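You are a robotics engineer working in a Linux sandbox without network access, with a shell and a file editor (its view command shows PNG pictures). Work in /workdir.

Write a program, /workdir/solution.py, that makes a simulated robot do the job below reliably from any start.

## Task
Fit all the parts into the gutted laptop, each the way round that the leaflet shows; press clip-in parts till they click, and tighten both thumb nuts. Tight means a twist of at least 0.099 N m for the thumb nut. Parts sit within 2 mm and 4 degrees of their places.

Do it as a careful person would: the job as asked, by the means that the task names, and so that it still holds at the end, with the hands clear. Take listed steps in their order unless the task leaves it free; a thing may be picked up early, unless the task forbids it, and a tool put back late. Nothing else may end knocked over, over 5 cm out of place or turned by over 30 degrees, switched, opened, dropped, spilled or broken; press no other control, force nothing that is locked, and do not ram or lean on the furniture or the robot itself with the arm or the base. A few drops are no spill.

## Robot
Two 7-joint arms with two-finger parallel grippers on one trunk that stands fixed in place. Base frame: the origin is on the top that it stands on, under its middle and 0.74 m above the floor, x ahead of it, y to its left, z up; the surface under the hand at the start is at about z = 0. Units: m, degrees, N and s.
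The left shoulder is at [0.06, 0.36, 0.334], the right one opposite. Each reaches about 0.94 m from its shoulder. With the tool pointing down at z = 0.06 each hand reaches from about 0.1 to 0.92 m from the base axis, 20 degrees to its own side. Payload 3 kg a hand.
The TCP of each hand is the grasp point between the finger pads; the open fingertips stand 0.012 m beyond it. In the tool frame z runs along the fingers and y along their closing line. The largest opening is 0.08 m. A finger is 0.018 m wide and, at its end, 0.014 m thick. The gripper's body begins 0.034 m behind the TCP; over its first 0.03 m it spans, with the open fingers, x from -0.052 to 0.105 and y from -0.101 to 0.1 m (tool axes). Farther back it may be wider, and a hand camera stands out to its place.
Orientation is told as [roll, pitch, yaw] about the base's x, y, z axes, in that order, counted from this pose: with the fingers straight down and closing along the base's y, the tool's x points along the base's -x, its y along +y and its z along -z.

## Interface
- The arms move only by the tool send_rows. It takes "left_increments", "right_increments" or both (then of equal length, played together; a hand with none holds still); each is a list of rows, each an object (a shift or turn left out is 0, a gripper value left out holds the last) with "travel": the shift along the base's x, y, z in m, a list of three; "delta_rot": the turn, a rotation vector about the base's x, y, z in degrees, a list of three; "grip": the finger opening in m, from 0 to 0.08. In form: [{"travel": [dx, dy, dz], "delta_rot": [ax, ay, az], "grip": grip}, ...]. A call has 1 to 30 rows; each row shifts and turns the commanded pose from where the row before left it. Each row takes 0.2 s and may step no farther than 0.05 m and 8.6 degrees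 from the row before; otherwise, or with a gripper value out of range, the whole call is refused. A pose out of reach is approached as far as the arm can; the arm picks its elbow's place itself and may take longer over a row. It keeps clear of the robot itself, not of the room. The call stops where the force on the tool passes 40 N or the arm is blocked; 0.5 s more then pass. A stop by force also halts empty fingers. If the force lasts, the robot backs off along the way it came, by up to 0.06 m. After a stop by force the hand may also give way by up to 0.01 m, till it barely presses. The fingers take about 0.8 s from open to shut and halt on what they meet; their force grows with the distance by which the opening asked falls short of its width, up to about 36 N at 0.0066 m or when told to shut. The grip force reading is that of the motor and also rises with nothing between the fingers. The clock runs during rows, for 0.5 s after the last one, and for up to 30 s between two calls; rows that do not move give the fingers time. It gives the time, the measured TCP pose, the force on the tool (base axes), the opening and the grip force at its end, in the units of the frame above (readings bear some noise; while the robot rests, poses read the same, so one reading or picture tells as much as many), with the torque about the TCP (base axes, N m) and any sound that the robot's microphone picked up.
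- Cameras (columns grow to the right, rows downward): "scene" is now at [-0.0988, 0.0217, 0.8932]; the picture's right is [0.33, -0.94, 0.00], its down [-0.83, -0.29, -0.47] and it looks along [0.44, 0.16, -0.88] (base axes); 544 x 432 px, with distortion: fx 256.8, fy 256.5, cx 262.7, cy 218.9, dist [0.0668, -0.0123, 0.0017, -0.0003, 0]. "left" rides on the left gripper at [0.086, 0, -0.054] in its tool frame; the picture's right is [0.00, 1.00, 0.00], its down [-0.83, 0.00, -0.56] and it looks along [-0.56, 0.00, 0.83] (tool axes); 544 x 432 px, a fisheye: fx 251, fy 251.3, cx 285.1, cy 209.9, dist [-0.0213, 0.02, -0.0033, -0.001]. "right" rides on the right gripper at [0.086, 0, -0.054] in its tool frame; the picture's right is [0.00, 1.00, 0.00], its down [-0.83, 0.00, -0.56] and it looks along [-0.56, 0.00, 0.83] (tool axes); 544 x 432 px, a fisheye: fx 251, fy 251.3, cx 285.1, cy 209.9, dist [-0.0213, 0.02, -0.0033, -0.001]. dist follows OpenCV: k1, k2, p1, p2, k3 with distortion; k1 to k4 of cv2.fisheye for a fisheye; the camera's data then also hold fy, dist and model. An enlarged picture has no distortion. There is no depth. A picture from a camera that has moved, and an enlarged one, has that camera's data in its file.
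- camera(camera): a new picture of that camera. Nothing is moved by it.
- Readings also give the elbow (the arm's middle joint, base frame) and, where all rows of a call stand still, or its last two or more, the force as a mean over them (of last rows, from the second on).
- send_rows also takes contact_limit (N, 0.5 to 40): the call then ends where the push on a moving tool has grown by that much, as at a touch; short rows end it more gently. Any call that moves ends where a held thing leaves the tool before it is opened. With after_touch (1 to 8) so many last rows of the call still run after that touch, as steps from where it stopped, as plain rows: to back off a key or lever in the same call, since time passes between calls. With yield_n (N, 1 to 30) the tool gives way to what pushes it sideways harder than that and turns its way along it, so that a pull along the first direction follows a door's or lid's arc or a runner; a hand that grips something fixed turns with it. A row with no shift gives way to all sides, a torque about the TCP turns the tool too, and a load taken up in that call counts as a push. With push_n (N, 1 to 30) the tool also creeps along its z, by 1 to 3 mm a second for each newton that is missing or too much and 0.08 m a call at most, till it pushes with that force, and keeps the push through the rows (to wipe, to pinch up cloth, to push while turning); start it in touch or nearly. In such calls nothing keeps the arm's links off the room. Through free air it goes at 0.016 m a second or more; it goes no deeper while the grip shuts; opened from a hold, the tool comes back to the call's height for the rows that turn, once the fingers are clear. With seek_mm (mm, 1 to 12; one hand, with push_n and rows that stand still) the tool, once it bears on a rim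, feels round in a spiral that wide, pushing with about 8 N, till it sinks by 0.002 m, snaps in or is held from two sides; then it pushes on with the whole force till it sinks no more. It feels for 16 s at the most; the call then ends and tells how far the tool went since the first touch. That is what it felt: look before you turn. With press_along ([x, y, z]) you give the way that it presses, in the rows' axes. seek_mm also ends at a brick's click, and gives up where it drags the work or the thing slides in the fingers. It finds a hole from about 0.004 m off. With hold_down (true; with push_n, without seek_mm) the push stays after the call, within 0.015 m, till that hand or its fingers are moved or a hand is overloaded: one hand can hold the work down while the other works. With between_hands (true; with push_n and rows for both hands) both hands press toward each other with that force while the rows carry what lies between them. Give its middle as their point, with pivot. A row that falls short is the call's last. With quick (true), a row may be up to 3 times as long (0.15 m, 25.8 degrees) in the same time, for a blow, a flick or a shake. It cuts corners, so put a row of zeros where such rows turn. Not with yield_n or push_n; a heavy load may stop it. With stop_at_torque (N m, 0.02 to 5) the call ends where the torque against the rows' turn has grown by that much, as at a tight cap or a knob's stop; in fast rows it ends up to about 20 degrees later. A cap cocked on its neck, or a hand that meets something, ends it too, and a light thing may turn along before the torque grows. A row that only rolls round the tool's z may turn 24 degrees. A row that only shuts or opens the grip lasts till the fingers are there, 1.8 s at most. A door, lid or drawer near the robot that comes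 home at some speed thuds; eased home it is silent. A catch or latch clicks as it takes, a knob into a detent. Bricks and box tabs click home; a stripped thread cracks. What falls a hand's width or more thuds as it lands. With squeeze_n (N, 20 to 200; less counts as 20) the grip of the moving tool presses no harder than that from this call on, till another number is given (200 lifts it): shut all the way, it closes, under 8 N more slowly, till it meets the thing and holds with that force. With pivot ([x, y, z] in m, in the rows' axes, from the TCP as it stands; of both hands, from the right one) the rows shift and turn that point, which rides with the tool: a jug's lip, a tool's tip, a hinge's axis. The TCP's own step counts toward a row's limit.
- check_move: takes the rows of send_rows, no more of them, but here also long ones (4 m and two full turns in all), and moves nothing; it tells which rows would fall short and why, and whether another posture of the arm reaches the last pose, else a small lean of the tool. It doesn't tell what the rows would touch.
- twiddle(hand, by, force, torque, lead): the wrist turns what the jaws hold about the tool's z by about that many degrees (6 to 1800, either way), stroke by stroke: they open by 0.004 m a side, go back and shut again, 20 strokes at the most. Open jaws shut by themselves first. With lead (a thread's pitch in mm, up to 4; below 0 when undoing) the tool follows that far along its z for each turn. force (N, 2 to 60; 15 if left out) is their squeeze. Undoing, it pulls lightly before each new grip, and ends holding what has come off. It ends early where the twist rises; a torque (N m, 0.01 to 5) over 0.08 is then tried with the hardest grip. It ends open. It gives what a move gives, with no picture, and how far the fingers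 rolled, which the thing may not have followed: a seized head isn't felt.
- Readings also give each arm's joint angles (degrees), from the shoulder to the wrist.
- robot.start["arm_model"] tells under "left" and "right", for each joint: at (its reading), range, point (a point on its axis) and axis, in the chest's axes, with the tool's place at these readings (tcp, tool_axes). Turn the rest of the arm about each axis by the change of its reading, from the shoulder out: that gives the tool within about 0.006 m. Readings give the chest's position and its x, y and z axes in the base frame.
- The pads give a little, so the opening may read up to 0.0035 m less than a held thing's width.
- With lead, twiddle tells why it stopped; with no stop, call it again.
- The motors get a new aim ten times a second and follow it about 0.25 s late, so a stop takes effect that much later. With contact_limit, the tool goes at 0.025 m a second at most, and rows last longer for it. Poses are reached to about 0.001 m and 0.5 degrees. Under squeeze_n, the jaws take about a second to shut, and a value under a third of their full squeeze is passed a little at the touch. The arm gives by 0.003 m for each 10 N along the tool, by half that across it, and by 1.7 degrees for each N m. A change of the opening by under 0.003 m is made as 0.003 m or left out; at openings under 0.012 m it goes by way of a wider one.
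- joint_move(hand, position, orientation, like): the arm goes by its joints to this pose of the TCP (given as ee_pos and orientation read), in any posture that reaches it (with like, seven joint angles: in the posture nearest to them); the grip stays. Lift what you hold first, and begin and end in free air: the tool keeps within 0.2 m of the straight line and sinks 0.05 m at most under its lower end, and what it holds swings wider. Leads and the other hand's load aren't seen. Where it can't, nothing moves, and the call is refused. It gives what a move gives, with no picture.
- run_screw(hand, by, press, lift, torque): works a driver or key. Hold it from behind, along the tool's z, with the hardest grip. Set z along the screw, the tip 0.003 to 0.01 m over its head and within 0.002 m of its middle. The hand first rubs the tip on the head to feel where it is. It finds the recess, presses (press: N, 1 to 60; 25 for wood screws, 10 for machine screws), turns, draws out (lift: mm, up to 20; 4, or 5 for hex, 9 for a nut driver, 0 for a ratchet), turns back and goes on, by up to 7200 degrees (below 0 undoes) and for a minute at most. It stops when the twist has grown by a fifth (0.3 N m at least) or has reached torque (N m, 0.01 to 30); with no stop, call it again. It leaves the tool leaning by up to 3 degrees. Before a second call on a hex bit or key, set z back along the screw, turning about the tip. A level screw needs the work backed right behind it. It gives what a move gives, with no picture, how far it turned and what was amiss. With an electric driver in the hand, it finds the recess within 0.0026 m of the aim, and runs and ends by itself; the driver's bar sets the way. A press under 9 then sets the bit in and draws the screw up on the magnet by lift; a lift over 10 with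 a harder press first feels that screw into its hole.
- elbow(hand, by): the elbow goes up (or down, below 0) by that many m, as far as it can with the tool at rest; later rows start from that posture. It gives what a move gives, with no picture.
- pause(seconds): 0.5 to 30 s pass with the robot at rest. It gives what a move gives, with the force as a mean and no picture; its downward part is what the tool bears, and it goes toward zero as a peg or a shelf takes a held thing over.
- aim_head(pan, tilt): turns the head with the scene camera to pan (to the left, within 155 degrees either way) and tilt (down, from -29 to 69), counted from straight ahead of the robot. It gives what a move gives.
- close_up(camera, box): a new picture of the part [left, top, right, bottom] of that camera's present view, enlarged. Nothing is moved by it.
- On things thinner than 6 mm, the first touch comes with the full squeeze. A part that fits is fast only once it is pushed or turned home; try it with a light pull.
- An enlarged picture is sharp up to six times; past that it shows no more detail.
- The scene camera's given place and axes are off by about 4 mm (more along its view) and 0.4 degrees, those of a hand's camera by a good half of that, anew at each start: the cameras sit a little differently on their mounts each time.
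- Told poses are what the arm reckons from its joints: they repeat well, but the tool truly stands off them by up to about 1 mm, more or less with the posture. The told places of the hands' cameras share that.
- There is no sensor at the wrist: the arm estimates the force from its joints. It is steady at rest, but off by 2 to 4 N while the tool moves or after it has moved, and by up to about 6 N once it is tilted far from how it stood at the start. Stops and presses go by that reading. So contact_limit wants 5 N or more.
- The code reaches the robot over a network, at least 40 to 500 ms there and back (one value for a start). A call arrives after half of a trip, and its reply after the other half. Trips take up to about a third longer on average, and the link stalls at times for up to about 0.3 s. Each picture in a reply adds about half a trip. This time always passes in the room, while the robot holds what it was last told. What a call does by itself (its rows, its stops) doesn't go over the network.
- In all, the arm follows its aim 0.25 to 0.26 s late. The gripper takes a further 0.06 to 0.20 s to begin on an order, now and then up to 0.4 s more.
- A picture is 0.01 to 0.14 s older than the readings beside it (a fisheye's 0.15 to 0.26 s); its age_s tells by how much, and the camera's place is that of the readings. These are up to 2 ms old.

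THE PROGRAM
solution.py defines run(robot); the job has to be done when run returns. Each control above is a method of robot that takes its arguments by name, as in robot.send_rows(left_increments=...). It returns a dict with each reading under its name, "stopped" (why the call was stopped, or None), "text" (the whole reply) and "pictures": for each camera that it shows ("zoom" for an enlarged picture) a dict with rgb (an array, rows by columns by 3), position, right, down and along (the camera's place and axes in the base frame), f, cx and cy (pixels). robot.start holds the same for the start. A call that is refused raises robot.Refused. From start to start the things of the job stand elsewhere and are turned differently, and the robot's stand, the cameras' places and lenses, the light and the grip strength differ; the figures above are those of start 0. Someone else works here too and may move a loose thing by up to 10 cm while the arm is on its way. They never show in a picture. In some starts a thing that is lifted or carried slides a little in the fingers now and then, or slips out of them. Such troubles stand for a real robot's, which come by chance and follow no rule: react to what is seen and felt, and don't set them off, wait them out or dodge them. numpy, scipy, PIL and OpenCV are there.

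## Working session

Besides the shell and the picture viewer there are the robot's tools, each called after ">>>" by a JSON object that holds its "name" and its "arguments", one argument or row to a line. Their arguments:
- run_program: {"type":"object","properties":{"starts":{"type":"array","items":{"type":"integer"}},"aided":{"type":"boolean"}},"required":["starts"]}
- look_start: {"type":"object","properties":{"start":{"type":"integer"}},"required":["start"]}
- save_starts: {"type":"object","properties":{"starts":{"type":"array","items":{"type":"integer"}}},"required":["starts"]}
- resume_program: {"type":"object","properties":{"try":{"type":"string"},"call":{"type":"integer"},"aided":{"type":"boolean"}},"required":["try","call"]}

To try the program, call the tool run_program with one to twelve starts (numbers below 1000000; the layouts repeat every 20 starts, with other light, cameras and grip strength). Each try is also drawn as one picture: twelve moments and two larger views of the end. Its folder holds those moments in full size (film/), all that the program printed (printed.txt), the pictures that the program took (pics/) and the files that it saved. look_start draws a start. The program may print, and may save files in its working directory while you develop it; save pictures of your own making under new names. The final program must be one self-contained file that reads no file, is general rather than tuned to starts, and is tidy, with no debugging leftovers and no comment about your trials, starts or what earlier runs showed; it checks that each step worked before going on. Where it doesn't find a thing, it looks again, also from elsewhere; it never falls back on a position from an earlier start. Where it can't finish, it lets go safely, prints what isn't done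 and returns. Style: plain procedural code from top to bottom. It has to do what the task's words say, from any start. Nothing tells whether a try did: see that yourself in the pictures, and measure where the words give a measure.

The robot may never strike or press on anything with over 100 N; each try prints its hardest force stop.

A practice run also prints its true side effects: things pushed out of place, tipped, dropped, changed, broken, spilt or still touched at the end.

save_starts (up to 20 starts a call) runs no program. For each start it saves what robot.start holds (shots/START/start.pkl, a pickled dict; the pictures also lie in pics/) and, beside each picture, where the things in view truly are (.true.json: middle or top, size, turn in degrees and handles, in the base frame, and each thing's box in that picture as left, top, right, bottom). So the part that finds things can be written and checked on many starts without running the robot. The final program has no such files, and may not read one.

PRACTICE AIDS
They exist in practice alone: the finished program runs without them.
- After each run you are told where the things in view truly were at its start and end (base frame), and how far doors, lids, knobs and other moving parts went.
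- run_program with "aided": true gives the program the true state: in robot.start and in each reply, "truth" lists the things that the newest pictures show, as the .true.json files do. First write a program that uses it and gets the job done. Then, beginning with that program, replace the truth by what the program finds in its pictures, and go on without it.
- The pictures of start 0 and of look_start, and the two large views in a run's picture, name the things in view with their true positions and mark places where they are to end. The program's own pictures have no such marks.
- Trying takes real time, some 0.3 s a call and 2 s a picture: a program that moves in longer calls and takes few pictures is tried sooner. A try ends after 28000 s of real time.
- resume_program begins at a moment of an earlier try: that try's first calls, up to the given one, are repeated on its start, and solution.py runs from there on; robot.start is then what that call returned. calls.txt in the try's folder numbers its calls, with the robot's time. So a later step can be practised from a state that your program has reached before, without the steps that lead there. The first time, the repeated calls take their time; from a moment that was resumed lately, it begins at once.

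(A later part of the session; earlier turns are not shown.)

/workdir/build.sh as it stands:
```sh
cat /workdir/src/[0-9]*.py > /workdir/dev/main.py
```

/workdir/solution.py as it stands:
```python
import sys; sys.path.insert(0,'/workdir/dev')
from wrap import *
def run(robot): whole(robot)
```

```bash
cd /workdir; ls; wc -l src/*.py dev/main.py solution.py; sh build.sh; diff dev/main.py solution.py | head -20; ls -d */ | tail -30
```

```text
build.sh
dev
fl.sh
lg.sh
mont.py
o.png
pics
runs
shots
sm.sh
solution.py
src
src_043
src_050
src_055
src_061
src_064
st.sh
start0
study.sh
whole.py
    89 src/10_base.py
   184 src/20_models.py
   410 src/30_arms.py
   120 src/40_pictures.py
   177 src/50_finding.py
   253 src/60_locating.py
   503 src/70_handling.py
   146 src/90_run.py
  1882 dev/main.py
     3 solution.py
  3767 total
1,1882c1,3
< """Refit the gutted laptop: find each part with the hand cameras, set it in its place, press it home, tighten the nuts.
< 
< A pose is a 4 x 4 matrix in metres. A model is a list of upright prisms, written in millimetres in the thing's own
< frame. The laptop's frame has x to the right and y toward the hinges; each part has the same axes once it is fitted.
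< """
< import heapq
< import itertools
< 
< import cv2
< import numpy as np
< from numpy.linalg import inv, norm
< from scipy.optimize import least_squares
< from scipy.spatial.transform import Rotation
< 
< MM = 0.001
< DEGREE = np.pi / 180
< HANDS = ("left", "right")
< TIP = 0.0127        # the fingertips beyond the tool's point
< 
dev/
pics/
runs/
shots/
src/
src_043/
src_050/
src_055/
src_061/
src_064/
start0/
```

```bash
cd /workdir; cat src/10_base.py src/20_models.py src/30_arms.py
```

```text
"""Refit the gutted laptop: find each part with the hand cameras, set it in its place, press it home, tighten the nuts.

A pose is a 4 x 4 matrix in metres. A model is a list of upright prisms, written in millimetres in the thing's own
frame. The laptop's frame has x to the right and y toward the hinges; each part has the same axes once it is fitted.
"""
import heapq
import itertools

import cv2
import numpy as np
from numpy.linalg import inv, norm
from scipy.optimize import least_squares
from scipy.spatial.transform import Rotation

MM = 0.001
DEGREE = np.pi / 180
HANDS = ("left", "right")
TIP = 0.0127        # the fingertips beyond the tool's point


class Trouble(Exception):
    """A step did not work as it should."""


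# ---------------------------------------------------------------- poses

def frame(position=(0, 0, 0), axes=np.eye(3)):
    pose = np.eye(4)
    pose[:3, :3], pose[:3, 3] = axes, position
    return pose


def turn(x=0.0, y=0.0, z=0.0):
    return Rotation.from_euler("xyz", [x, y, z], degrees=True).as_matrix()


def flat(x, y, z, yaw=0.0):
    return frame((x, y, z), turn(z=yaw))


def upright(x, y, z, yaw, lean=0.0):
    """The tool with its fingers down, leaning about its closing line."""
    return frame((x, y, z), turn(y=lean + 180, z=yaw))


def tips_at(x, y, z, yaw, lean=0.0):
    """The tool with the lowest edge of its fingertips at a point."""
    return upright(x, y, z, yaw, lean) @ frame((0.009 * np.sign(lean), 0, -TIP))


def raised(pose, by):
    return frame((0, 0, by)) @ pose


def at_height(pose, height):
    return raised(pose, height - pose[2, 3])


def backed(pose, height):
    """The tool drawn back along its fingers to a height."""
    return pose @ frame((0, 0, (height - pose[2, 3]) / pose[2, 2]))


def nudge(change):
    return frame(change[:3], Rotation.from_rotvec(change[3:]).as_matrix())


def difference(pose):
    return np.r_[pose[:3, 3], Rotation.from_matrix(pose[:3, :3]).as_rotvec()]


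def carry(pose, points):
    return np.asarray(points) @ pose[:3, :3].T + pose[:3, 3]


def heading(pose):
    """The yaw of a thing or of the tool, in degrees."""
    return np.degrees(np.arctan2(-pose[0, 1], pose[1, 1]))


def apart(a, b):
    return norm(a[:2, 3] - b[:2, 3])


def doubt(across, up, lean, yaw):
    """The covariance of a pose, from millimetres and degrees."""
    return np.diag(np.r_[across * MM, across * MM, up * MM, lean * DEGREE, lean * DEGREE, yaw * DEGREE] ** 2)


# ---------------------------------------------------------------- what the things look like

TABLE, PINK, FLOOR, HOLE = (70, 115, 115), (220, 150, 165), (94, 101, 104), (45, 50, 50)
DARK, GREY, SILVER, STEEL, WHITE = (58, 63, 63), (118, 127, 130), (160, 171, 174), (195, 208, 208), (212, 226, 224)
GREEN, BLUE, RED = (62, 118, 88), (62, 90, 128), (145, 72, 66)
YELLOW, GOLD, COPPER, BEIGE = (228, 200, 88), (195, 178, 90), (177, 114, 70), (215, 214, 180)


def prism(rim, low, high, colour, sharp=True):
    """The rim runs anticlockwise. Only sharp prisms have edges to measure by; the others just hide things."""
    return {"rim": np.array(rim, float) * MM, "low": low * MM, "high": high * MM, "colour": colour, "sharp": sharp,
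            "shade": 0.55}


def smooth(shape):
    """A shape with rounded rims, of which only the outline shows."""
    return dict(shape, shade=1.0)


def block(x, y, wide, deep, low, high, colour, corner=0.0, sharp=True):
    rim = []
    for k, (sx, sy) in enumerate(((1, 1), (-1, 1), (-1, -1), (1, -1))):
        for a in np.radians(90 * k + np.linspace(0, 90, 4 if corner else 1)):
            rim.append((x + sx * (wide / 2 - corner) + corner * np.cos(a),
                        y + sy * (deep / 2 - corner) + corner * np.sin(a)))
    return prism(rim, low, high, colour, sharp)


def patch(left, right, front, back, level, colour):
    return block((left + right) / 2, (front + back) / 2, right - left, back - front, level, level, colour)


def disc(x, y, wide, low, high, colour, deep=None, sharp=True):
    a = np.linspace(0, 2 * np.pi, 20, endpoint=False)
    return prism(np.c_[x + wide / 2 * np.cos(a), y + (deep or wide) / 2 * np.sin(a)], low, high, colour, sharp)


def pipe_side(offset):
    a = np.radians(np.linspace(0, 90, 7))
    first = np.c_[-31 - (15 + offset) * np.sin(a), 15 - (15 + offset) * np.cos(a)]
    second = np.c_[-61 + (15 - offset) * np.cos(a), 31 + (15 - offset) * np.sin(a)]
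    return np.vstack([(14, -offset), first, second, (-116, 46 - offset)])


BOARD_POSTS = ((-66, -14), (-66, 82), (130, -14), (130, 82), (32, 34))
PINS = [(-66, 82, 18.5), (130, -14, 18.5), (-140, -6, 16.8), (-112, -6, 16.8), (-146, 31, 16.5), (-100, 77, 16.5),
        *((x, y, 16.5) for x in (-148, 148) for y in (-51, -89))]
BOSSES = [(x, y) for x in (-162, 0, 162) for y in (-106, 106)]
WALLS = ((0, -113.7, 328, 2.5), (-168.7, -65, 2.5, 88), (-168.7, 60, 2.5, 98), (168.7, -24, 2.5, 170),
         (168.7, 97, 2.5, 24), (0, 113.7, 55, 2.5), (-125, 113.7, 78, 2.5), (125, 113.7, 78, 2.5))
CARD_SOCKETS = ((38, 26, 65.5), (38, -24, 65.5), (89, 28, 19.9))
CHIPS = ((-96.5, 23.5, 7.4), (-96.5, 11.5, 7.4), (-96.5, -0.5, 7.4), (-28.9, 34.9, 14.7), (-13.5, 36.4, 9.6),
         (-38, -16, 8.5), (23.5, 0.4, 7.5), (53.8, 0.4, 7.7), (84, 0, 8.75))
MODELS = {
    "laptop": [
        block(0, 0, 339.5, 229.5, 0, 10, FLOOR, sharp=False),
        *(disc(x, y, 8.1, 13, 13, GOLD) for x, y in BOARD_POSTS),
        *(disc(x, -6, 7.3, 11.9, 11.9, GOLD) for x in (-140, -112)),
        *(disc(x, y, 3.6, 10, top - 2, FLOOR, sharp=False) for x, y, top in PINS),
        *(disc(x, y, 1.9, top, top, WHITE) for x, y, top in PINS),
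        *(disc(x, y, 6, 10, 16.2, DARK, sharp=False) for x, y in BOSSES),
        *(disc(x, y, 3.2, 16.3, 16.3, GOLD) for x, y in BOSSES),
        *(block(x, 105, 40, 12, 10, 16.8, STEEL, sharp=False) for x in (-57, 57)),
        *(block(x, 105, 36.6, 8.5, 18, 18, WHITE) for x in (-57, 57)),
        *(block(*wall, 10, 17.6, FLOOR, sharp=False) for wall in WALLS),
        *(block(*wall, 17.7, 17.7, STEEL) for wall in WALLS)],
    "main board": [
        block(0, 0, 208.15, 108.15, 0, 1.6, BLUE, 2), block(-19, 0, 21.7, 29.7, 1.6, 10.6, STEEL, 0.7),
        disc(-98, 48, 4.5, 1.61, 1.61, HOLE), disc(98, -48, 4.5, 1.61, 1.61, HOLE),
        block(-68, 16, 34, 34, 1.6, 4.9, BEIGE),
        *(disc(-68, y, 9.3, 1.6, 7.55, GOLD) for y in (46, -14)),
        *(disc(-68, y, 5, 7.55, 14.5, STEEL, sharp=False) for y in (46, -14)),
        *(disc(-68, y, 3, 17, 17, WHITE) for y in (46, -14)),
        *(block(x, y, wide, 23.6, 1.6, 4.9, DARK) for x, y, wide in CARD_SOCKETS),
        *(block(x, y - 10.7, wide, 2.2, 4.95, 4.95, GOLD) for x, y, wide in CARD_SOCKETS),
        block(-56, -40, 77.5, 15.9, 1.6, 4.9, DARK), block(-93.65, -40, 2.2, 15.9, 4.95, 4.95, GOLD),
        disc(89, -22, 16, 1.6, 4.9, DARK), disc(89, -22, 8.1, 4.95, 4.95, GOLD),
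        block(27, 50.5, 34.2, 5.2, 1.6, 2.9, WHITE),
        *(block(x, -50.6, 14.2, 5.2, 1.6, 2.9, WHITE) for x in (11, 37, 67)),
        *(block(x, y, wide, wide, 1.8, 1.8, DARK) for x, y, wide in CHIPS)],
    "processor": [
        block(0, 0, 37.7, 37.7, 0, 1.6, GREEN), block(0, 0, 18.1, 11.9, 1.6, 2.5, GREY),
        prism([(-18.1, -18.1), (-10, -18.1), (-18.1, -10)], 1.65, 1.65, YELLOW)],
    "solid state stick": [
        block(0, 0, 80.3, 22.1, 0, 1.65, DARK), block(9.1, 0, 47.6, 17.5, 1.65, 3.45, DARK, sharp=False),
        patch(-14, 32.2, -8.06, 8.06, 3.5, WHITE), patch(-40.1, -36, -10.2, 10.2, 1.66, GOLD)],
    "wifi card": [
        block(0, 0, 22.15, 30.2, 0, 1.68, RED, 1), block(0, 0, 18, 18, 1.68, 3.45, GREY, sharp=False),
        block(0, 0, 17.1, 17.1, 3.5, 3.5, WHITE), *(disc(x, 12, 2.7, 2.9, 2.9, GOLD) for x in (-5, 5)),
        patch(-9.06, -3.75, -14.9, -11.35, 1.69, GOLD), patch(-1.35, 9.5, -14.9, -11.35, 1.69, GOLD)],
    "ram module": [
        block(0, 0, 67.9, 30.2, 0, 1.64, GREEN, 1),
        *(block(16.07 * k, 2, 12.1, 18.1, 1.64, 3.27, DARK) for k in (-1.5, -0.5, 0.5, 1.5)),
        patch(-32.3, -10.2, -14.9, -11.35, 1.65, GOLD), patch(-6.8, 31.7, -14.9, -11.35, 1.65, GOLD)],
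    "coin cell": [disc(0, 0, 20.1, 0, 2.85, STEEL)],
    "cooling fan": [
        block(0, 0, 56.2, 56.2, 0, 9.85, DARK, 3), block(0, 0, 55.8, 55.8, 9.9, 9.9, STEEL, 3),
        disc(0, 0, 38.1, 9.91, 9.91, DARK), disc(0, 0, 15.1, 9.92, 9.92, STEEL),
        prism([(0, 27.2), (-6.75, 20.1), (6.75, 20.1)], 9.92, 9.92, RED),
        *(disc(s, s, 4.5, 9.91, 9.91, HOLE) for s in (-23, 23))],
    "port board": [
        block(0, 0, 62.25, 28.15, 0, 1.56, GREEN, 2), block(-23.5, 0, 16.5, 14.5, 1.56, 9.3, STEEL),
        block(10.55, 0, 8.9, 18, 1.56, 7.8, WHITE), *(disc(x, 0, 4.4, 1.57, 1.57, HOLE) for x in (-3, 25))],
    "heat sink": [
        block(0, 0, 30, 76, 10.7, 13.7, GREY, 4), *(disc(0, y, 5.9, 13.71, 13.71, HOLE) for y in (-30, 30)),
        block(-86.8, 46.2, 57.8, 16.2, 0, 13.3, COPPER),
        prism(np.vstack([pipe_side(-5), pipe_side(5)[::-1]]), 13.8, 15.5, COPPER)],
    "thumb nut": [
        disc(0, 0, 15, 9, 9, GOLD), disc(0, 0, 16.2, 0, 8.3, HOLE, sharp=False), disc(0, 0, 5.9, 9.01, 9.01, HOLE)],
    "hinge cover": [smooth(block(0, 0, 43.8, 15.65, 0, 10.2, GREY, 0.6))],
    "charging jack": [
        smooth(block(0, 0, 17.9, 13.8, 0.7, 10.7, YELLOW, 1)), patch(-8.06, -1.94, -7.17, 7.17, 11.3, STEEL)],
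    "hard disk": [
        block(0, 0, 78.1, 53.6, 0, 8.3, SILVER), patch(-21.75, 34.25, -21, 21, 8.9, WHITE),
        patch(-39, -32.7, -18, 18, 8.9, DARK)],
    "battery": [
        block(0, 0, 160, 55.6, 0, 8.4, DARK), patch(-64.3, 14.2, -22.1, -9, 8.9, WHITE),
        patch(54.1, 72.8, 19.9, 28.2, 8.9, WHITE)],
    "speaker": [
        block(0, 0, 24.1, 50.2, 0, 9, DARK, 3.5), disc(0, 0, 16.15, 9.5, 9.5, STEEL, 25.7),
        *(disc(0, y, 8.45, 9.55, 9.55, BLUE) for y in (-19, 19)),
        *(disc(0, y, 4.3, 9.56, 9.56, HOLE) for y in (-19, 19))],
}
ALIKE_AFTER = {"coin cell": 30, "thumb nut": 30, "hinge cover": 180, "speaker": 180}
TRAY = 14 * MM                        # the height of the cards on their tray
LEAFLET, TABLE_DEPTH = 0.423, 0.78    # the leaflet's width, and the table's size from front to back
PITCH, TIGHT = 0.8 * MM, 0.125        # the studs' thread, and the twist to tighten to (N m)
SLIDE = 0.04                          # how far the laptop may be slid from where it stands
CARDS = ("processor", "solid state stick", "wifi card", "ram module", "coin cell")
ROUND = ("coin cell", "thumb nut")
CLIP_IN = CARDS + ("hinge cover", "charging jack", "hard disk", "battery")
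HEMMED_IN = ("hinge cover", "hard disk", "battery")     # these leave the fingers little room to open

# The leaflet's steps: each part and where its foot belongs in the laptop.
STEPS = (("main board", 32, 34, 13),
         ("processor", -36, 50, 17.9), ("solid state stick", -24, -6, 17.9), ("wifi card", 121, 62, 17.9),
         ("ram module", 70, 60, 17.9), ("ram module", 70, 10, 17.9), ("coin cell", 121, 12, 17.9),
         ("cooling fan", -123, 54, 10), ("port board", -137, -6, 11.9),
         ("heat sink", -36, 50, 10), ("thumb nut", -36, 80, 23.5), ("thumb nut", -36, 20, 23.5),
         ("hinge cover", -57, 105, 10), ("hinge cover", 57, 105, 10), ("charging jack", 158, 72, 10),
         ("hard disk", 85, -70, 10), ("battery", -44, -70, 10), ("speaker", -148, -70, 10), ("speaker", 148, -70, 10))

# Grips that leave the fingers room in the laptop, the best first: where on the part (x, y), the closing line,
# the width there, the fingertips' height over the part's foot, and how far over its seat the part is let go.
GRIPS = {"main board": [(-19, 0, "y", 29.7, 7.6, 0)],
         "processor": [(0, 0, "x", 37.7, -1.2, 0)],
         "solid state stick": [(5, 0, "y", 22.1, -1.2, 0)],
         "wifi card": [(0, 0, "x", 22.15, -1.0, 1.2)],
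         "ram module": [(x, 0, "y", 30.2, -1.2, 0) for x in (0, 20, -20)],
         "coin cell": [(0, 0, "y", 20.1, 0.3, 2.4)],
         "cooling fan": [(0, 0, "y", 56.2, 4.5, 0), (0, 0, "x", 56.2, 5.5, 0)],
         "port board": [(10.5, 0, "y", 18, 2.5, 0)],
         "heat sink": [(-46, 23, "x", 10, 12, 0)],
         "thumb nut": [(0, 0, "x", 16.2, 4.2, 0)],
         "hinge cover": [(0, 6.5, "x", 43.8, 5.7, 3)],
         "charging jack": [(-2, 0, "y", 13.8, 4.5, 0)],
         "hard disk": [(0, 0, "y", 53.6, 3, 0)],
         "battery": [(x, 0, "y", 55.6, 3, 0) for x in (0, 22, -25, -50, 62)],
         "speaker": [(0, 0, "y", 50.2, 3, 0), (0, 0, "x", 24.1, 4.5, 4.5)]}
# The blocks by which a part can be fetched out of a corner: where (x, y), their size, and the fingertips' height.
HANDLES = {"main board": [(-19, 0, 21.7, 29.7, 4)],
           "processor": [(0, 0, 37.7, 37.7, -1.2)],
           "solid state stick": [(0, 0, 80.3, 22.1, -1.2)],
           "wifi card": [(0, 0, 22.15, 30.2, -1.2)],
           "ram module": [(0, 0, 67.9, 30.2, -1.2)],
           "coin cell": [(0, 0, 20.1, 20.1, 0.3)],
           "cooling fan": [(0, 0, 56.2, 56.2, 1.5)],
           "port board": [(10.5, 0, 8.9, 18, 2.5), (-23.5, 0, 16.5, 14.5, 2.5)],
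           "heat sink": [(-46, 23, 10, 16, 10), (0, 0, 30, 76, 8)],
           "thumb nut": [(0, 0, 16.2, 16.2, 1.5)],
           "hinge cover": [(0, 0, 43.8, 15.65, 1.5)],
           "charging jack": [(0, 0, 17.9, 13.8, 1.5)],
           "hard disk": [(0, 0, 78.1, 53.6, 1.5)],
           "battery": [(0, 0, 160, 55.6, 1.5)],
           "speaker": [(0, 0, 24.1, 50.2, 1.5)]}
# How high each part is where the fingers take it.
SIDES = {"main board": 10.6, "port board": 7.8, "heat sink": 15.5}
# The flat top on which a thing is pressed or drawn along: where (x, y), how high, and how far from there it extends.
TOPS = {"main board": (-19, 0, 10.6, 5, 8), "processor": (0, 0, 2.5, 5, 3),
        "solid state stick": (0, 0, 3.5, 10, 4), "wifi card": (0, 0, 3.5, 5, 5), "ram module": (0, 0, 3.27, 22, 5),
        "coin cell": (0, 0, 2.85, 5, 5), "cooling fan": (0, 0, 9.9, 18, 18), "port board": (10.5, 0, 7.8, 2, 5),
        "heat sink": (0, 0, 15.5, 8, 2), "thumb nut": (0, 0, 9, 3, 3), "hinge cover": (0, 0, 10.2, 14, 3),
        "charging jack": (0, 0, 11.3, 4, 3), "hard disk": (0, 0, 8.9, 22, 15), "battery": (0, 0, 8.4, 45, 15),
        "speaker": (0, 0, 9.5, 5, 15)}
# ---------------------------------------------------------------- the arms and the room about them

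now = {}        # the latest readings
arms = {}       # for each hand: its joints, its camera, what it holds
sounds = []     # what was heard in each move
room = {"knocks": 0}    # also the table's edges, the leaflet's pose, the pictures of the whole table
dice = np.random.default_rng(1)

CRUISE = 0.07           # the tool's height over all that lies on the table
OVER_ALL = 0.36         # the tool's height over the leaflet, too
KEPT_CLEAR = 0.02       # the robot keeps so far from itself
REST = np.array([0, -45, 0, 110, 0, 115, -45.0])    # the arm drawn up over its own foot
TUCKED = (-65, 0, 145, 0, 100)                      # its middle joints when it has to get round the head's pole
< truncated lines 287-377 >
... - room["front"] + 0.14, z - 0.25),
            np.hypot(x + 0.2 * z - 0.005, y) - 0.035, outside(np.hypot(x + 0.15, y) - 0.14, 0.8 - z),
            outside(np.hypot(x, y) - 0.058, z - 0.042),
            outside(np.abs(x - foot[0] + 0.075) - 0.08, np.abs(np.abs(y) - foot[1]) - 0.09, z - 0.06),
            outside(np.abs(x + 0.026) - 0.098, np.abs(y) - 0.029, np.abs(z - 0.096) - 0.013)]
    if "leaflet" in room:
        along, behind, _ = carry(inv(room["leaflet"]), points).T
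        before = 0.485 * z - 0.875 * behind - 0.006
        gaps.append(outside(np.abs(along) - LEAFLET / 2 - 2 * MM, np.maximum(before, z - 0.28)))
    else:
        gaps.append(outside(0.35 - x, z - 0.3))
    return np.min(gaps, axis=0)


def between(some, others):
    return (norm(some[:, None, :3] - others[:, :3], axis=2) - some[:, None, 3] - others[:, 3]).min()


def clearance(hand, joints, beside):
    """The least gap between the arm and the room, its own foot and shoulder, or the balls beside it."""
    own = balls(hand, joints)
    fold = 175 - joints[3] - 20 * max(0, np.sin(mirror(hand) * joints[4] * DEGREE))
    near = (room_gap(own[6:, :3]) - own[6:, 3]).min()
    own[6:14 + len(HAND_BALLS), 3] += KEPT_CLEAR
    itself = min(between(own[12:], own[:3]), between(own[12:], own[3:6]) + 0.008, 0.005 * fold)
    return min(near, itself, between(own[6:], beside))


def hand_gap(pose, opening=0.04):
    """The least gap between the hand and the room or the space that the robot keeps clear about the arms' feet."""
    fingers = [(x, side * (opening / 2 + y), TIP - 0.004, 0.004) for x in (-0.005, 0.005) for y in (0.004, 0.01)
               for side in (1, -1)]
    own, feet = np.vstack([HAND_BALLS, fingers]), np.vstack([arms[hand]["resting"][:3] for hand in HANDS])
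    own[:, :3] = carry(pose, own[:, :3])
    return min((room_gap(own[:, :3]) - own[:, 3]).min(), between(own, feet) - KEPT_CLEAR)


def postures(hand, pose, *then, swings=PLAIN + FLIPPED, spare=-2 * MM):
    """The postures, the plainest first, that reach the pose and go on to the next while the other arm rests."""
    x, y, _ = pose[:3, 3] - arms[hand]["points"][0]
    bearing, side, (low, high) = np.degrees(np.arctan2(y, x)), mirror(hand), arms[hand]["range"][6]
    way = [pose]
    for stop in then:
        way += [way[-1] @ nudge(difference(inv(way[-1]) @ stop) / 2), stop]
    if np.hypot(x, y) > 0.9 or any(hand_gap(stop) < spare for stop in way[::-1]):
        return
    for swung in swings:
        roll, out = (side * (bearing - heading(pose) + swung) - low) % 360 + low, swung / 140
        if low + 8 < roll < high - 8 and (swung in PLAIN or np.hypot(x, y) < 0.36):
            found = [[side * (bearing + 10 * out), 10, -15 * side * out, 140 + 18 * abs(out), -147 * side * out,
                      30 - 38 * abs(out), roll]]
            for stop in way:
                found.append(solve(hand, stop, found[-1]))
                if found[-1] is None or clearance(hand, found[-1], arms[other(hand)]["resting"]) < spare:
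                    break
            else:
                yield found[1]


def odd_postures(hand, pose, then):
    """Any postures that reach the pose and go on to the next, from random beginnings: (their clearance, joints)."""
    beside, bearing = arms[other(hand)]["resting"], mirror(hand) * bearing_of(hand, pose[:3, 3])
    for first, second, wrist, roll in dice.uniform((-160, -30, -160, -200), (160, 30, 160, 110), (80, 4)):
        joints = solve(hand, pose, [first, second, (bearing - first + 180) % 360 - 180, 160, wrist, 10, roll])
        later = None if joints is None else solve(hand, then, joints)
        if later is not None:
            yield min(clearance(hand, joints, beside), clearance(hand, later, beside)), joints


def underside(hand, joints):
    own = balls(hand, joints)[12:]
    return (own[:, 2] - own[:, 3]).min()


def leg(hand, start, end, beside, least, splits=3):
    """The postures that lead from one to another without sinking, swinging up or leaving less room, or None."""
    first, middle, last = (chain(hand, joints)[2] for joints in (start, (start + end) / 2, end))
    sag = (first[2, 3] + last[2, 3]) / 2 - middle[2, 3]
    cant = np.cross((first[2, :3] + last[2, :3]) / 2, middle[2, :3])
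    sags = abs(sag) > (0.008 if min(first[2, 3], last[2, 3]) < 0.15 else 0.015)
    cants = arms[hand]["load"] and norm(cant) > 0.07
    if splits and abs(end[4] - start[4]) < 60 and (sags or cants):
        level = solve(hand, raised(middle, sag) @ nudge(np.r_[0, 0, 0, cant]), (start + end) / 2)
        if level is not None:
            half = leg(hand, start, level, beside, least, splits - 1)
            rest = half and leg(hand, level, end, beside, least, splits - 1)
            return rest and half + rest
    lowest = min(0.04, underside(hand, start), underside(hand, end)) - 3 * MM
    for share in np.linspace(1, 0, int(np.abs(end - start).max() / 4) + 2)[:-1]:
        joints = start + share * (end - start)
        if underside(hand, joints) < lowest or clearance(hand, joints, beside) < least:
            return None
    return [end]


def stations(hand, start, goal):
    """Postures by way of which the arm may go: raised, drawn in, tucked, or low with a load and a straight wrist."""
    foot, side, rolls = arms[hand]["points"][0], mirror(hand), (start[6], goal[6])
    for end in (start, goal):
        tool = chain(hand, end)[2]
        own = bearing_of(hand, tool[:3, 3])
        for height, share in itertools.product({max(tool[2, 3], z) for z in (CRUISE, 0.15, OVER_ALL + 0.03)}, (1, 0.5)):
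            x, y, _ = foot + turn(z=share * own) @ (0.36, 0, 0)
            for roll in rolls:
                drawn_in = upright(x, y, height, share * own - side * roll)
                yield solve(hand, drawn_in, [side * share * own, 10, 0, 140, 0, 30, roll])
            lifted = solve(hand, at_height(tool, height), end)
            yield None if lifted is None else lifted * (share, 1, 1, 1, 1, 1, 1)
        for first, roll in itertools.product((0, end[0], side * own), (end[6], -180)):
            yield np.r_[first, TUCKED, roll]
        for share, second, roll in itertools.product((1, 0.5, 0), (6, 1, -5), rolls) if arms[hand]["load"] else ():
            yield np.r_[side * share * own, second, 0, 164, end[4], 0, roll]


def route(hand, start, goal, beside):
    """The shortest way found to a posture, straight or by stations; with a load, the lowest."""
    least = min(0.0, clearance(hand, start, beside) - MM, clearance(hand, goal, beside) - MM)
    straight = leg(hand, start, goal, beside, least)
    if straight:
        return straight
    stops, lowest = [(start, 0), (goal, 0)], min(0.04, underside(hand, start) - MM, underside(hand, goal) - MM)
    for joints in stations(hand, start, goal):
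        if joints is not None and underside(hand, joints) > lowest and clearance(hand, joints, beside) > 0:
            over = max(0, chain(hand, joints)[2][2, 3] - CRUISE)
            stops.append((joints, 20 + (4000 if arms[hand]["load"] else 400) * over))
    queue, ways = [(0.0, 0, 0)], {}
    while queue:
        cost, to, since = heapq.heappop(queue)
        way = None if to in ways else leg(hand, stops[since][0], stops[to][0], beside, least) if to else []
        if way is not None:
            ways[to] = ways.get(since, []) + way
            if to == 1:
                return ways[to]
            for k, (joints, toll) in enumerate(stops):
                heapq.heappush(queue, (cost + toll + norm(joints - stops[to][0]), k, to))
    return None


def winding_route(hand, goal):
    """A way from rest into a narrow place, or None: two trees of random steps grow till they meet."""
    beside, (low, high) = arms[other(hand)]["resting"], arms[hand]["range"].T
    trees = [[REST]], [[goal]]

    def grow(tree, target, most):
        way = tree[norm(np.array([branch[-1] for branch in tree]) - target, axis=1).argmin()]
        count = int(norm(target - way[-1]) / 5) + 1
        for joints in np.linspace(way[-1], target, count + 1)[1:most + 1]:
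            x, _, z = chain(hand, joints)[2][:3, 3]
            if x < -0.2 or z > 0.7 or underside(hand, joints) < 0.025 or clearance(hand, joints, beside) < 3 * MM:
                return False
            tree.append(way + [joints])
        return True

    for k in range(3000):
        one, two = trees[k % 2], trees[1 - k % 2]
        size = len(one)
        grow(one, np.clip(one[dice.integers(size)][-1] + dice.normal(0, 25, 7), low + 4, high - 4), 8)
        if len(one) > size and grow(two, one[-1][-1], 999):
            stops, way = trees[0][-1] + trees[1][-1][-2::-1], [REST]
            while stops:
                far = max(n for n, stop in enumerate(stops) if n == 0 or leg(hand, way[-1], stop, beside, 3 * MM, 0))
                way, stops = way + [stops[far]], stops[far + 1:]
            return way[1:]
    return None


def has_way(hand, *poses):
    return any(route(hand, REST, joints, arms[other(hand)]["resting"]) for joints in postures(hand, *poses))


# ---------------------------------------------------------------- moves

def send(robot, hand, rows, **options):
    now.update(robot.send_rows(**{hand + "_increments": rows}, **options))
    arms[hand]["parked"] = False
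    sounds.append(str(now.pop("heard", "")))
    return now["stopped"]


def rows_to(hand, pose, pace=0.03):
    tool = tool_pose(hand)
    shift, spin = pose[:3, 3] - tool[:3, 3], np.degrees(difference(pose @ inv(tool))[3:])
    count = min(28, int(max(norm(shift) / pace, norm(spin) / 7)) + 1)
    return [{"travel": (shift / count).tolist(), "delta_rot": (spin / count).tolist()}] * count


def glide(robot, hand, pose, pace=0.03):
    """Move the tool in a straight line through free air."""
    for _ in range(3):
        if send(robot, hand, rows_to(hand, pose, pace) + [{}]):
            raise Trouble(f"the {hand} hand was stopped: {now['stopped']}")
        if norm(tool_pose(hand)[:3, 3] - pose[:3, 3]) < 3 * MM:
            return
    raise Trouble(f"the {hand} hand fell short of its aim")


def lower(robot, hand, pose, stride=2.5 * MM, steer=True):
    """Lower the tool in small steps, held to the pose's line, till it is there or is held up; give the height left."""
    asked = tool_pose(hand)[2, 3]
    while True:
        tool = tool_pose(hand)
        left, lag = tool[2, 3] - pose[2, 3], tool[2, 3] - asked
        if lag > 2.5 * MM:
            send(robot, hand, [{"travel": [0, 0, (lag - 0.5 * MM) / 2]}] * 2)
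        if left < 0.25 * MM or lag > 2.5 * MM:
            return left
        down = max(min(left, stride), 0.5 * MM)
        asked -= down
        miss = steer * np.r_[pose[:2, 3] - tool[:2, 3], 0, difference(pose @ inv(tool))[3:]]
        miss *= 0.8 * (np.abs(miss) > SLACK)
        aim = frame(tool[:3, 3] + miss[:3] - (0, 0, down), nudge(miss)[:3, :3] @ tool[:3, :3])
        if send(robot, hand, rows_to(hand, aim, MM) + [{}]):
            return tool_pose(hand)[2, 3] - pose[2, 3]


def force(hand):
    return np.array(now[hand + "_contact_force"])


def snapped(since):
    return any("snap" in sound or "click" in sound for sound in sounds[since:])


def push(robot, hand, rest, most, since):
    """Bear down bit by bit, easing any load from the side, till something has snapped or the force is reached."""
    start = tool_pose(hand)[2, 3]
    while not snapped(since) and start - tool_pose(hand)[2, 3] < 6 * MM:
        load = force(hand) - rest
        shift = np.r_[0.07 * MM * load[:2], -np.clip((most - load[2]) * 0.3, 0.5, 1.6) * MM]
        if load[2] > most or send(robot, hand, [{"travel": (shift / 2).tolist()}] * 2 + [{}] * 2):
            break
    level, load = tool_pose(hand)[2, 3], force(hand)[2] - rest[2]
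    send(robot, hand, [{"travel": [0, 0, 0.1 * MM * max(load, 0) + MM]}] * 3)
    return level


def grip(robot, hand, opening):
    send(robot, hand, [{"grip": float(np.clip(opening, 0, 0.08))}, {}])
    return now[hand + "_finger_gap"]


def swing(robot, hand, joints, pose=None, splits=3):
    """Go to a posture by the joints, in shorter steps where the robot refuses the whole; tell whether it went."""
    pose = chain(hand, joints)[2] if pose is None else pose
    angles = Rotation.from_matrix(pose[:3, :3] @ turn(y=180)).as_euler("xyz", degrees=True)
    before = posture(hand)
    try:
        now.update(robot.joint_move(hand=hand, position=pose[:3, 3].tolist(), orientation=angles.tolist(),
                                    like=joints.tolist()))
    except robot.Refused:
        return splits > 0 and swing(robot, hand, (before + joints) / 2, None, splits - 1) \
            and swing(robot, hand, joints, pose, splits - 1)
    arms[hand].update(parked=False, trail=arms[hand]["trail"][-30:] + [before], ceiling=CRUISE)
    room["knocks"] += "force" in str(now["stopped"])
    if now["stopped"]:
        raise Trouble(f"the {hand} arm was stopped: {now['stopped']}")
    return True


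def rise(robot, hand):
    if tool_pose(hand)[2, 3] < arms[hand]["ceiling"] - 5 * MM:
        glide(robot, hand, backed(tool_pose(hand), arms[hand]["ceiling"]), pace=0.015)


def follow(robot, hand, joints, pose=None):
    way = route(hand, posture(hand), joints, balls(other(hand), posture(other(hand))))
    return way and all(swing(robot, hand, stop) for stop in way[:-1]) and swing(robot, hand, joints, pose)


def park(robot, hand):
    """Draw the arm up over its foot, going back the way it came as far as need be."""
    if not arms[hand]["parked"]:
        rise(robot, hand)
        trail = arms[hand]["trail"]
        while not follow(robot, hand, REST):
            if not trail:
                raise Trouble(f"the {hand} arm cannot get out of the way")
            swing(robot, hand, trail.pop())
        arms[hand].update(parked=True, trail=[])


def wind_in(robot, hand, way):
    """Follow a winding way into a narrow place, where the tool then has to keep low."""
    for each in HANDS:
        park(robot, each)
    if not all(swing(robot, hand, joints) for joints in way):
        raise Trouble(f"the {hand} hand does not get into the narrow place")
    arms[hand]["ceiling"] = tool_pose(hand)[2, 3]


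def go(robot, hand, poses, *then):
    """Go to the first of these poses to which there is a clear way, in a posture that can go on to the next."""
    if room["knocks"] > 2:
        raise Trouble("the room is not as it was measured, and it is not safe to go on")
    park(robot, other(hand))
    rise(robot, hand)
    for afresh in (False, True):
        goals = ((pose, joints) for swings, pose in itertools.product((PLAIN, FLIPPED), poses)
                 for joints in postures(hand, pose, *then, swings=swings))
        for pose, joints in itertools.islice(goals, 3 if afresh else 20):
            if afresh and route(hand, REST, joints, arms[other(hand)]["resting"]):
                park(robot, hand)
            if follow(robot, hand, joints, pose):
                return pose
    raise Trouble(f"the {hand} hand has no clear way to its aim")
```

```bash
cd /workdir; cp -r src src_066; cp dev/main.py solution.py; python -c "import solution; print('ok')"; cat src/90_run.py
```

```text
ok
# ---------------------------------------------------------------- the job

TRIES = 10
SMALL = 0.03        # parts within this radius can be carried out of a narrow place


def look_round(robot):
    """Measure the room, lift the hands over everything, and find the laptop and the parts."""
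    measure_room(robot)
    for hand in HANDS:
        tool = tool_pose(hand)
        glide(robot, hand, frame((-0.02 * (tool[0, 3] > 0.4), 0, max(0, OVER_ALL - tool[2, 3]))) @ tool)
    take_stock(robot, ["laptop", *GRIPS], 90 * ("laptop" in seen))
    if not seen["laptop"]:
        raise Trouble("the laptop is not in sight")
    laptop["pose"] = laptop["home"] = seen["laptop"][0][1]
    for kind in GRIPS.keys() - {"main board"}:      # what is not in sight may lie under the board
        seen[kind] += [(0, levelled(pose, 0)) for _, pose in seen["main board"][:1]]
    add_to_laptop([])


def take(robot, kind, seat):
    """Find the part and pick it up in a grip that suits its seat, moving it out of a corner first if need be."""
    small = radius(MODELS[kind]) < SMALL
    for bother in (6, 10, 15, 25):
        part, view = locate(robot, kind)
        options, rough = seatings(kind, seat, laptop["pose"]), for_either_hand(rough_grips(kind))
        least, among = options[0][0], in_laptop(part[:3, 3], 0.03)
        exact, rough = (narrowed(kind, options), narrowed(kind, rough)) if among else (options, rough)
        cost, hand, pose, hold = best_plan(kind, variants(kind, part), exact, view)
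        cost, fetcher, _, loose = best_plan(kind, [part], rough, view, cost - least - bother)
        if cost > 12 and small and elbow_room(part[None, :3, 3]) < 0.1:
            fetcher, loose = cramped_grip(kind, part, view) or (fetcher, loose)
        place = clear_place(robot, fetcher, kind, part, loose, options) if fetcher else None
        if place is not None:
            pick(robot, fetcher, kind, part, loose)
            lay_down(robot, fetcher, place @ loose["tool"])
        elif hand:
            pick(robot, hand, kind, pose, hold)
            return hand
        elif small and kind != "speaker":
            rake_out(robot, kind, part, view)
        else:
            draw_out(robot, kind, part)
    raise Trouble(f"the {kind} cannot be brought within a good grip")


def bring(robot, kind, seat):
    """Take a part and leave it in its seat; a nut is screwed down at once."""
    options = seatings(kind, seat, laptop["pose"])
    if not options or options[0][0] > 5 and not step["failed"]:
        slide_laptop(robot, seats()[len(laptop["fitted"]):][:4])
    if not seatings(kind, seat, laptop["pose"]):
        raise Trouble(f"no hand reaches the place of the {kind}")
    hand = take(robot, kind, seat)
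    step.update(heard=len(sounds), pressed=0, tight=False, over=0)
    if kind == "thumb nut":
        left = set_in(robot, hand, raised(seat, 3 * MM), 4 * MM) + 3 * MM
        step["hand"] = hand
        step["tight"] = screw_down(robot, hand, left)
    else:
        left = set_in(robot, hand, seat, arms[hand]["load"]["early"] + (4.5 * MM if kind in CLIP_IN else 1.5 * MM))
        step.update(hand=hand, over=min(left, 2 * MM) * (kind in CLIP_IN))
        let_go(robot, hand, 1.2 * MM if kind in HEMMED_IN else 3 * MM)


def fit_part(robot, kind, seat):
    """Bring a part to its seat unless it lies there already, see that it lies right, and make it fast."""
    if not step["hand"]:
        bring(robot, kind, seat)
    place = inspect(robot, step["hand"], kind, seat, step["over"])
    if place is None and (snapped(step["heard"]) and kind in CLIP_IN or step["tight"]):
        place = seat
    if place is None or step["pressed"] > 2:
        step["hand"], laptop["lost"] = None, True
        seen[kind].insert(0, (1, laptop["pose"] @ seat))
        raise Trouble(f"the {kind} does not lie right in its place")
    down = place[2, 3] < seat[2, 3] + 1.5 * MM
    if kind == "thumb nut":
        step["tight"] = step["tight"] and down or tighten_again(robot, seat, place)
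        home = step["tight"]
    else:
        step["pressed"] += 1
        home = kind == "heat sink" and down or press(robot, kind, levelled(place, seat[2, 3]))
    if not home:
        raise Trouble(f"the {kind} does not go home")
    laptop["fitted"].append((kind, levelled(place, seat[2, 3])))
    add_to_laptop(moved(MODELS[kind], laptop["fitted"][-1][1]))


def recover(robot):
    """Put back what is still held, note where a part that slipped out has fallen, and lift the hands."""
    for hand in HANDS:
        load = arms[hand]["load"]
        if holding(hand):
            lay_down(robot, hand, load["home"])
        elif load:
            fallen, arms[hand]["load"] = tool_pose(hand) @ load["pose"], None
            if load["exact"] and apart(fallen, laptop["pose"] @ step["seat"]) < 0.02:
                step["hand"] = hand
            else:
                seen[load["kind"]].insert(0, (1, levelled(fallen, 0)))
        rise(robot, hand)
    if laptop["lost"]:
        find_laptop(robot)


def persist(robot, tries, action, *arguments):
    """Try an action till it works, putting things in order before each try; tell whether it worked."""
    for _ in range(tries):
        try:
            recover(robot)
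            action(robot, *arguments)
            return True
        except (Trouble, robot.Refused, ValueError, LookupError, cv2.error) as trouble:
            print(f"Trouble: {trouble}.")
    return False


def seats():
    return [(kind, frame(np.array(foot) * MM)) for kind, *foot in STEPS]


def get_ready(robot):
    now.update(robot.start)
    learn_arms(robot.start)
    return persist(robot, 2, look_round) and sum(persist(robot, 3, calibrate, hand) for hand in HANDS[::-1]) > 0


def do_step(robot, kind, seat):
    step.update(seat=seat, failed=[], absent=[], wary=1, hand=None, heard=len(sounds), pressed=0, tight=False, over=0)
    return persist(robot, TRIES, fit_part, kind, seat)


def run(robot):
    """Do the leaflet's steps in their order, draw both arms back, and tell what is left undone."""
    if get_ready(robot):
        for kind, seat in seats():
            if not do_step(robot, kind, seat):
                break
    for hand in HANDS:
        if not persist(robot, 2, park, hand) and arms[hand]["load"]:
            lower(robot, hand, at_height(tool_pose(hand), TIP))
            let_go(robot, hand, 4 * MM)
    for kind, _ in seats()[len(laptop["fitted"]):]:
        print(f"Not done: the {kind}.")
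```

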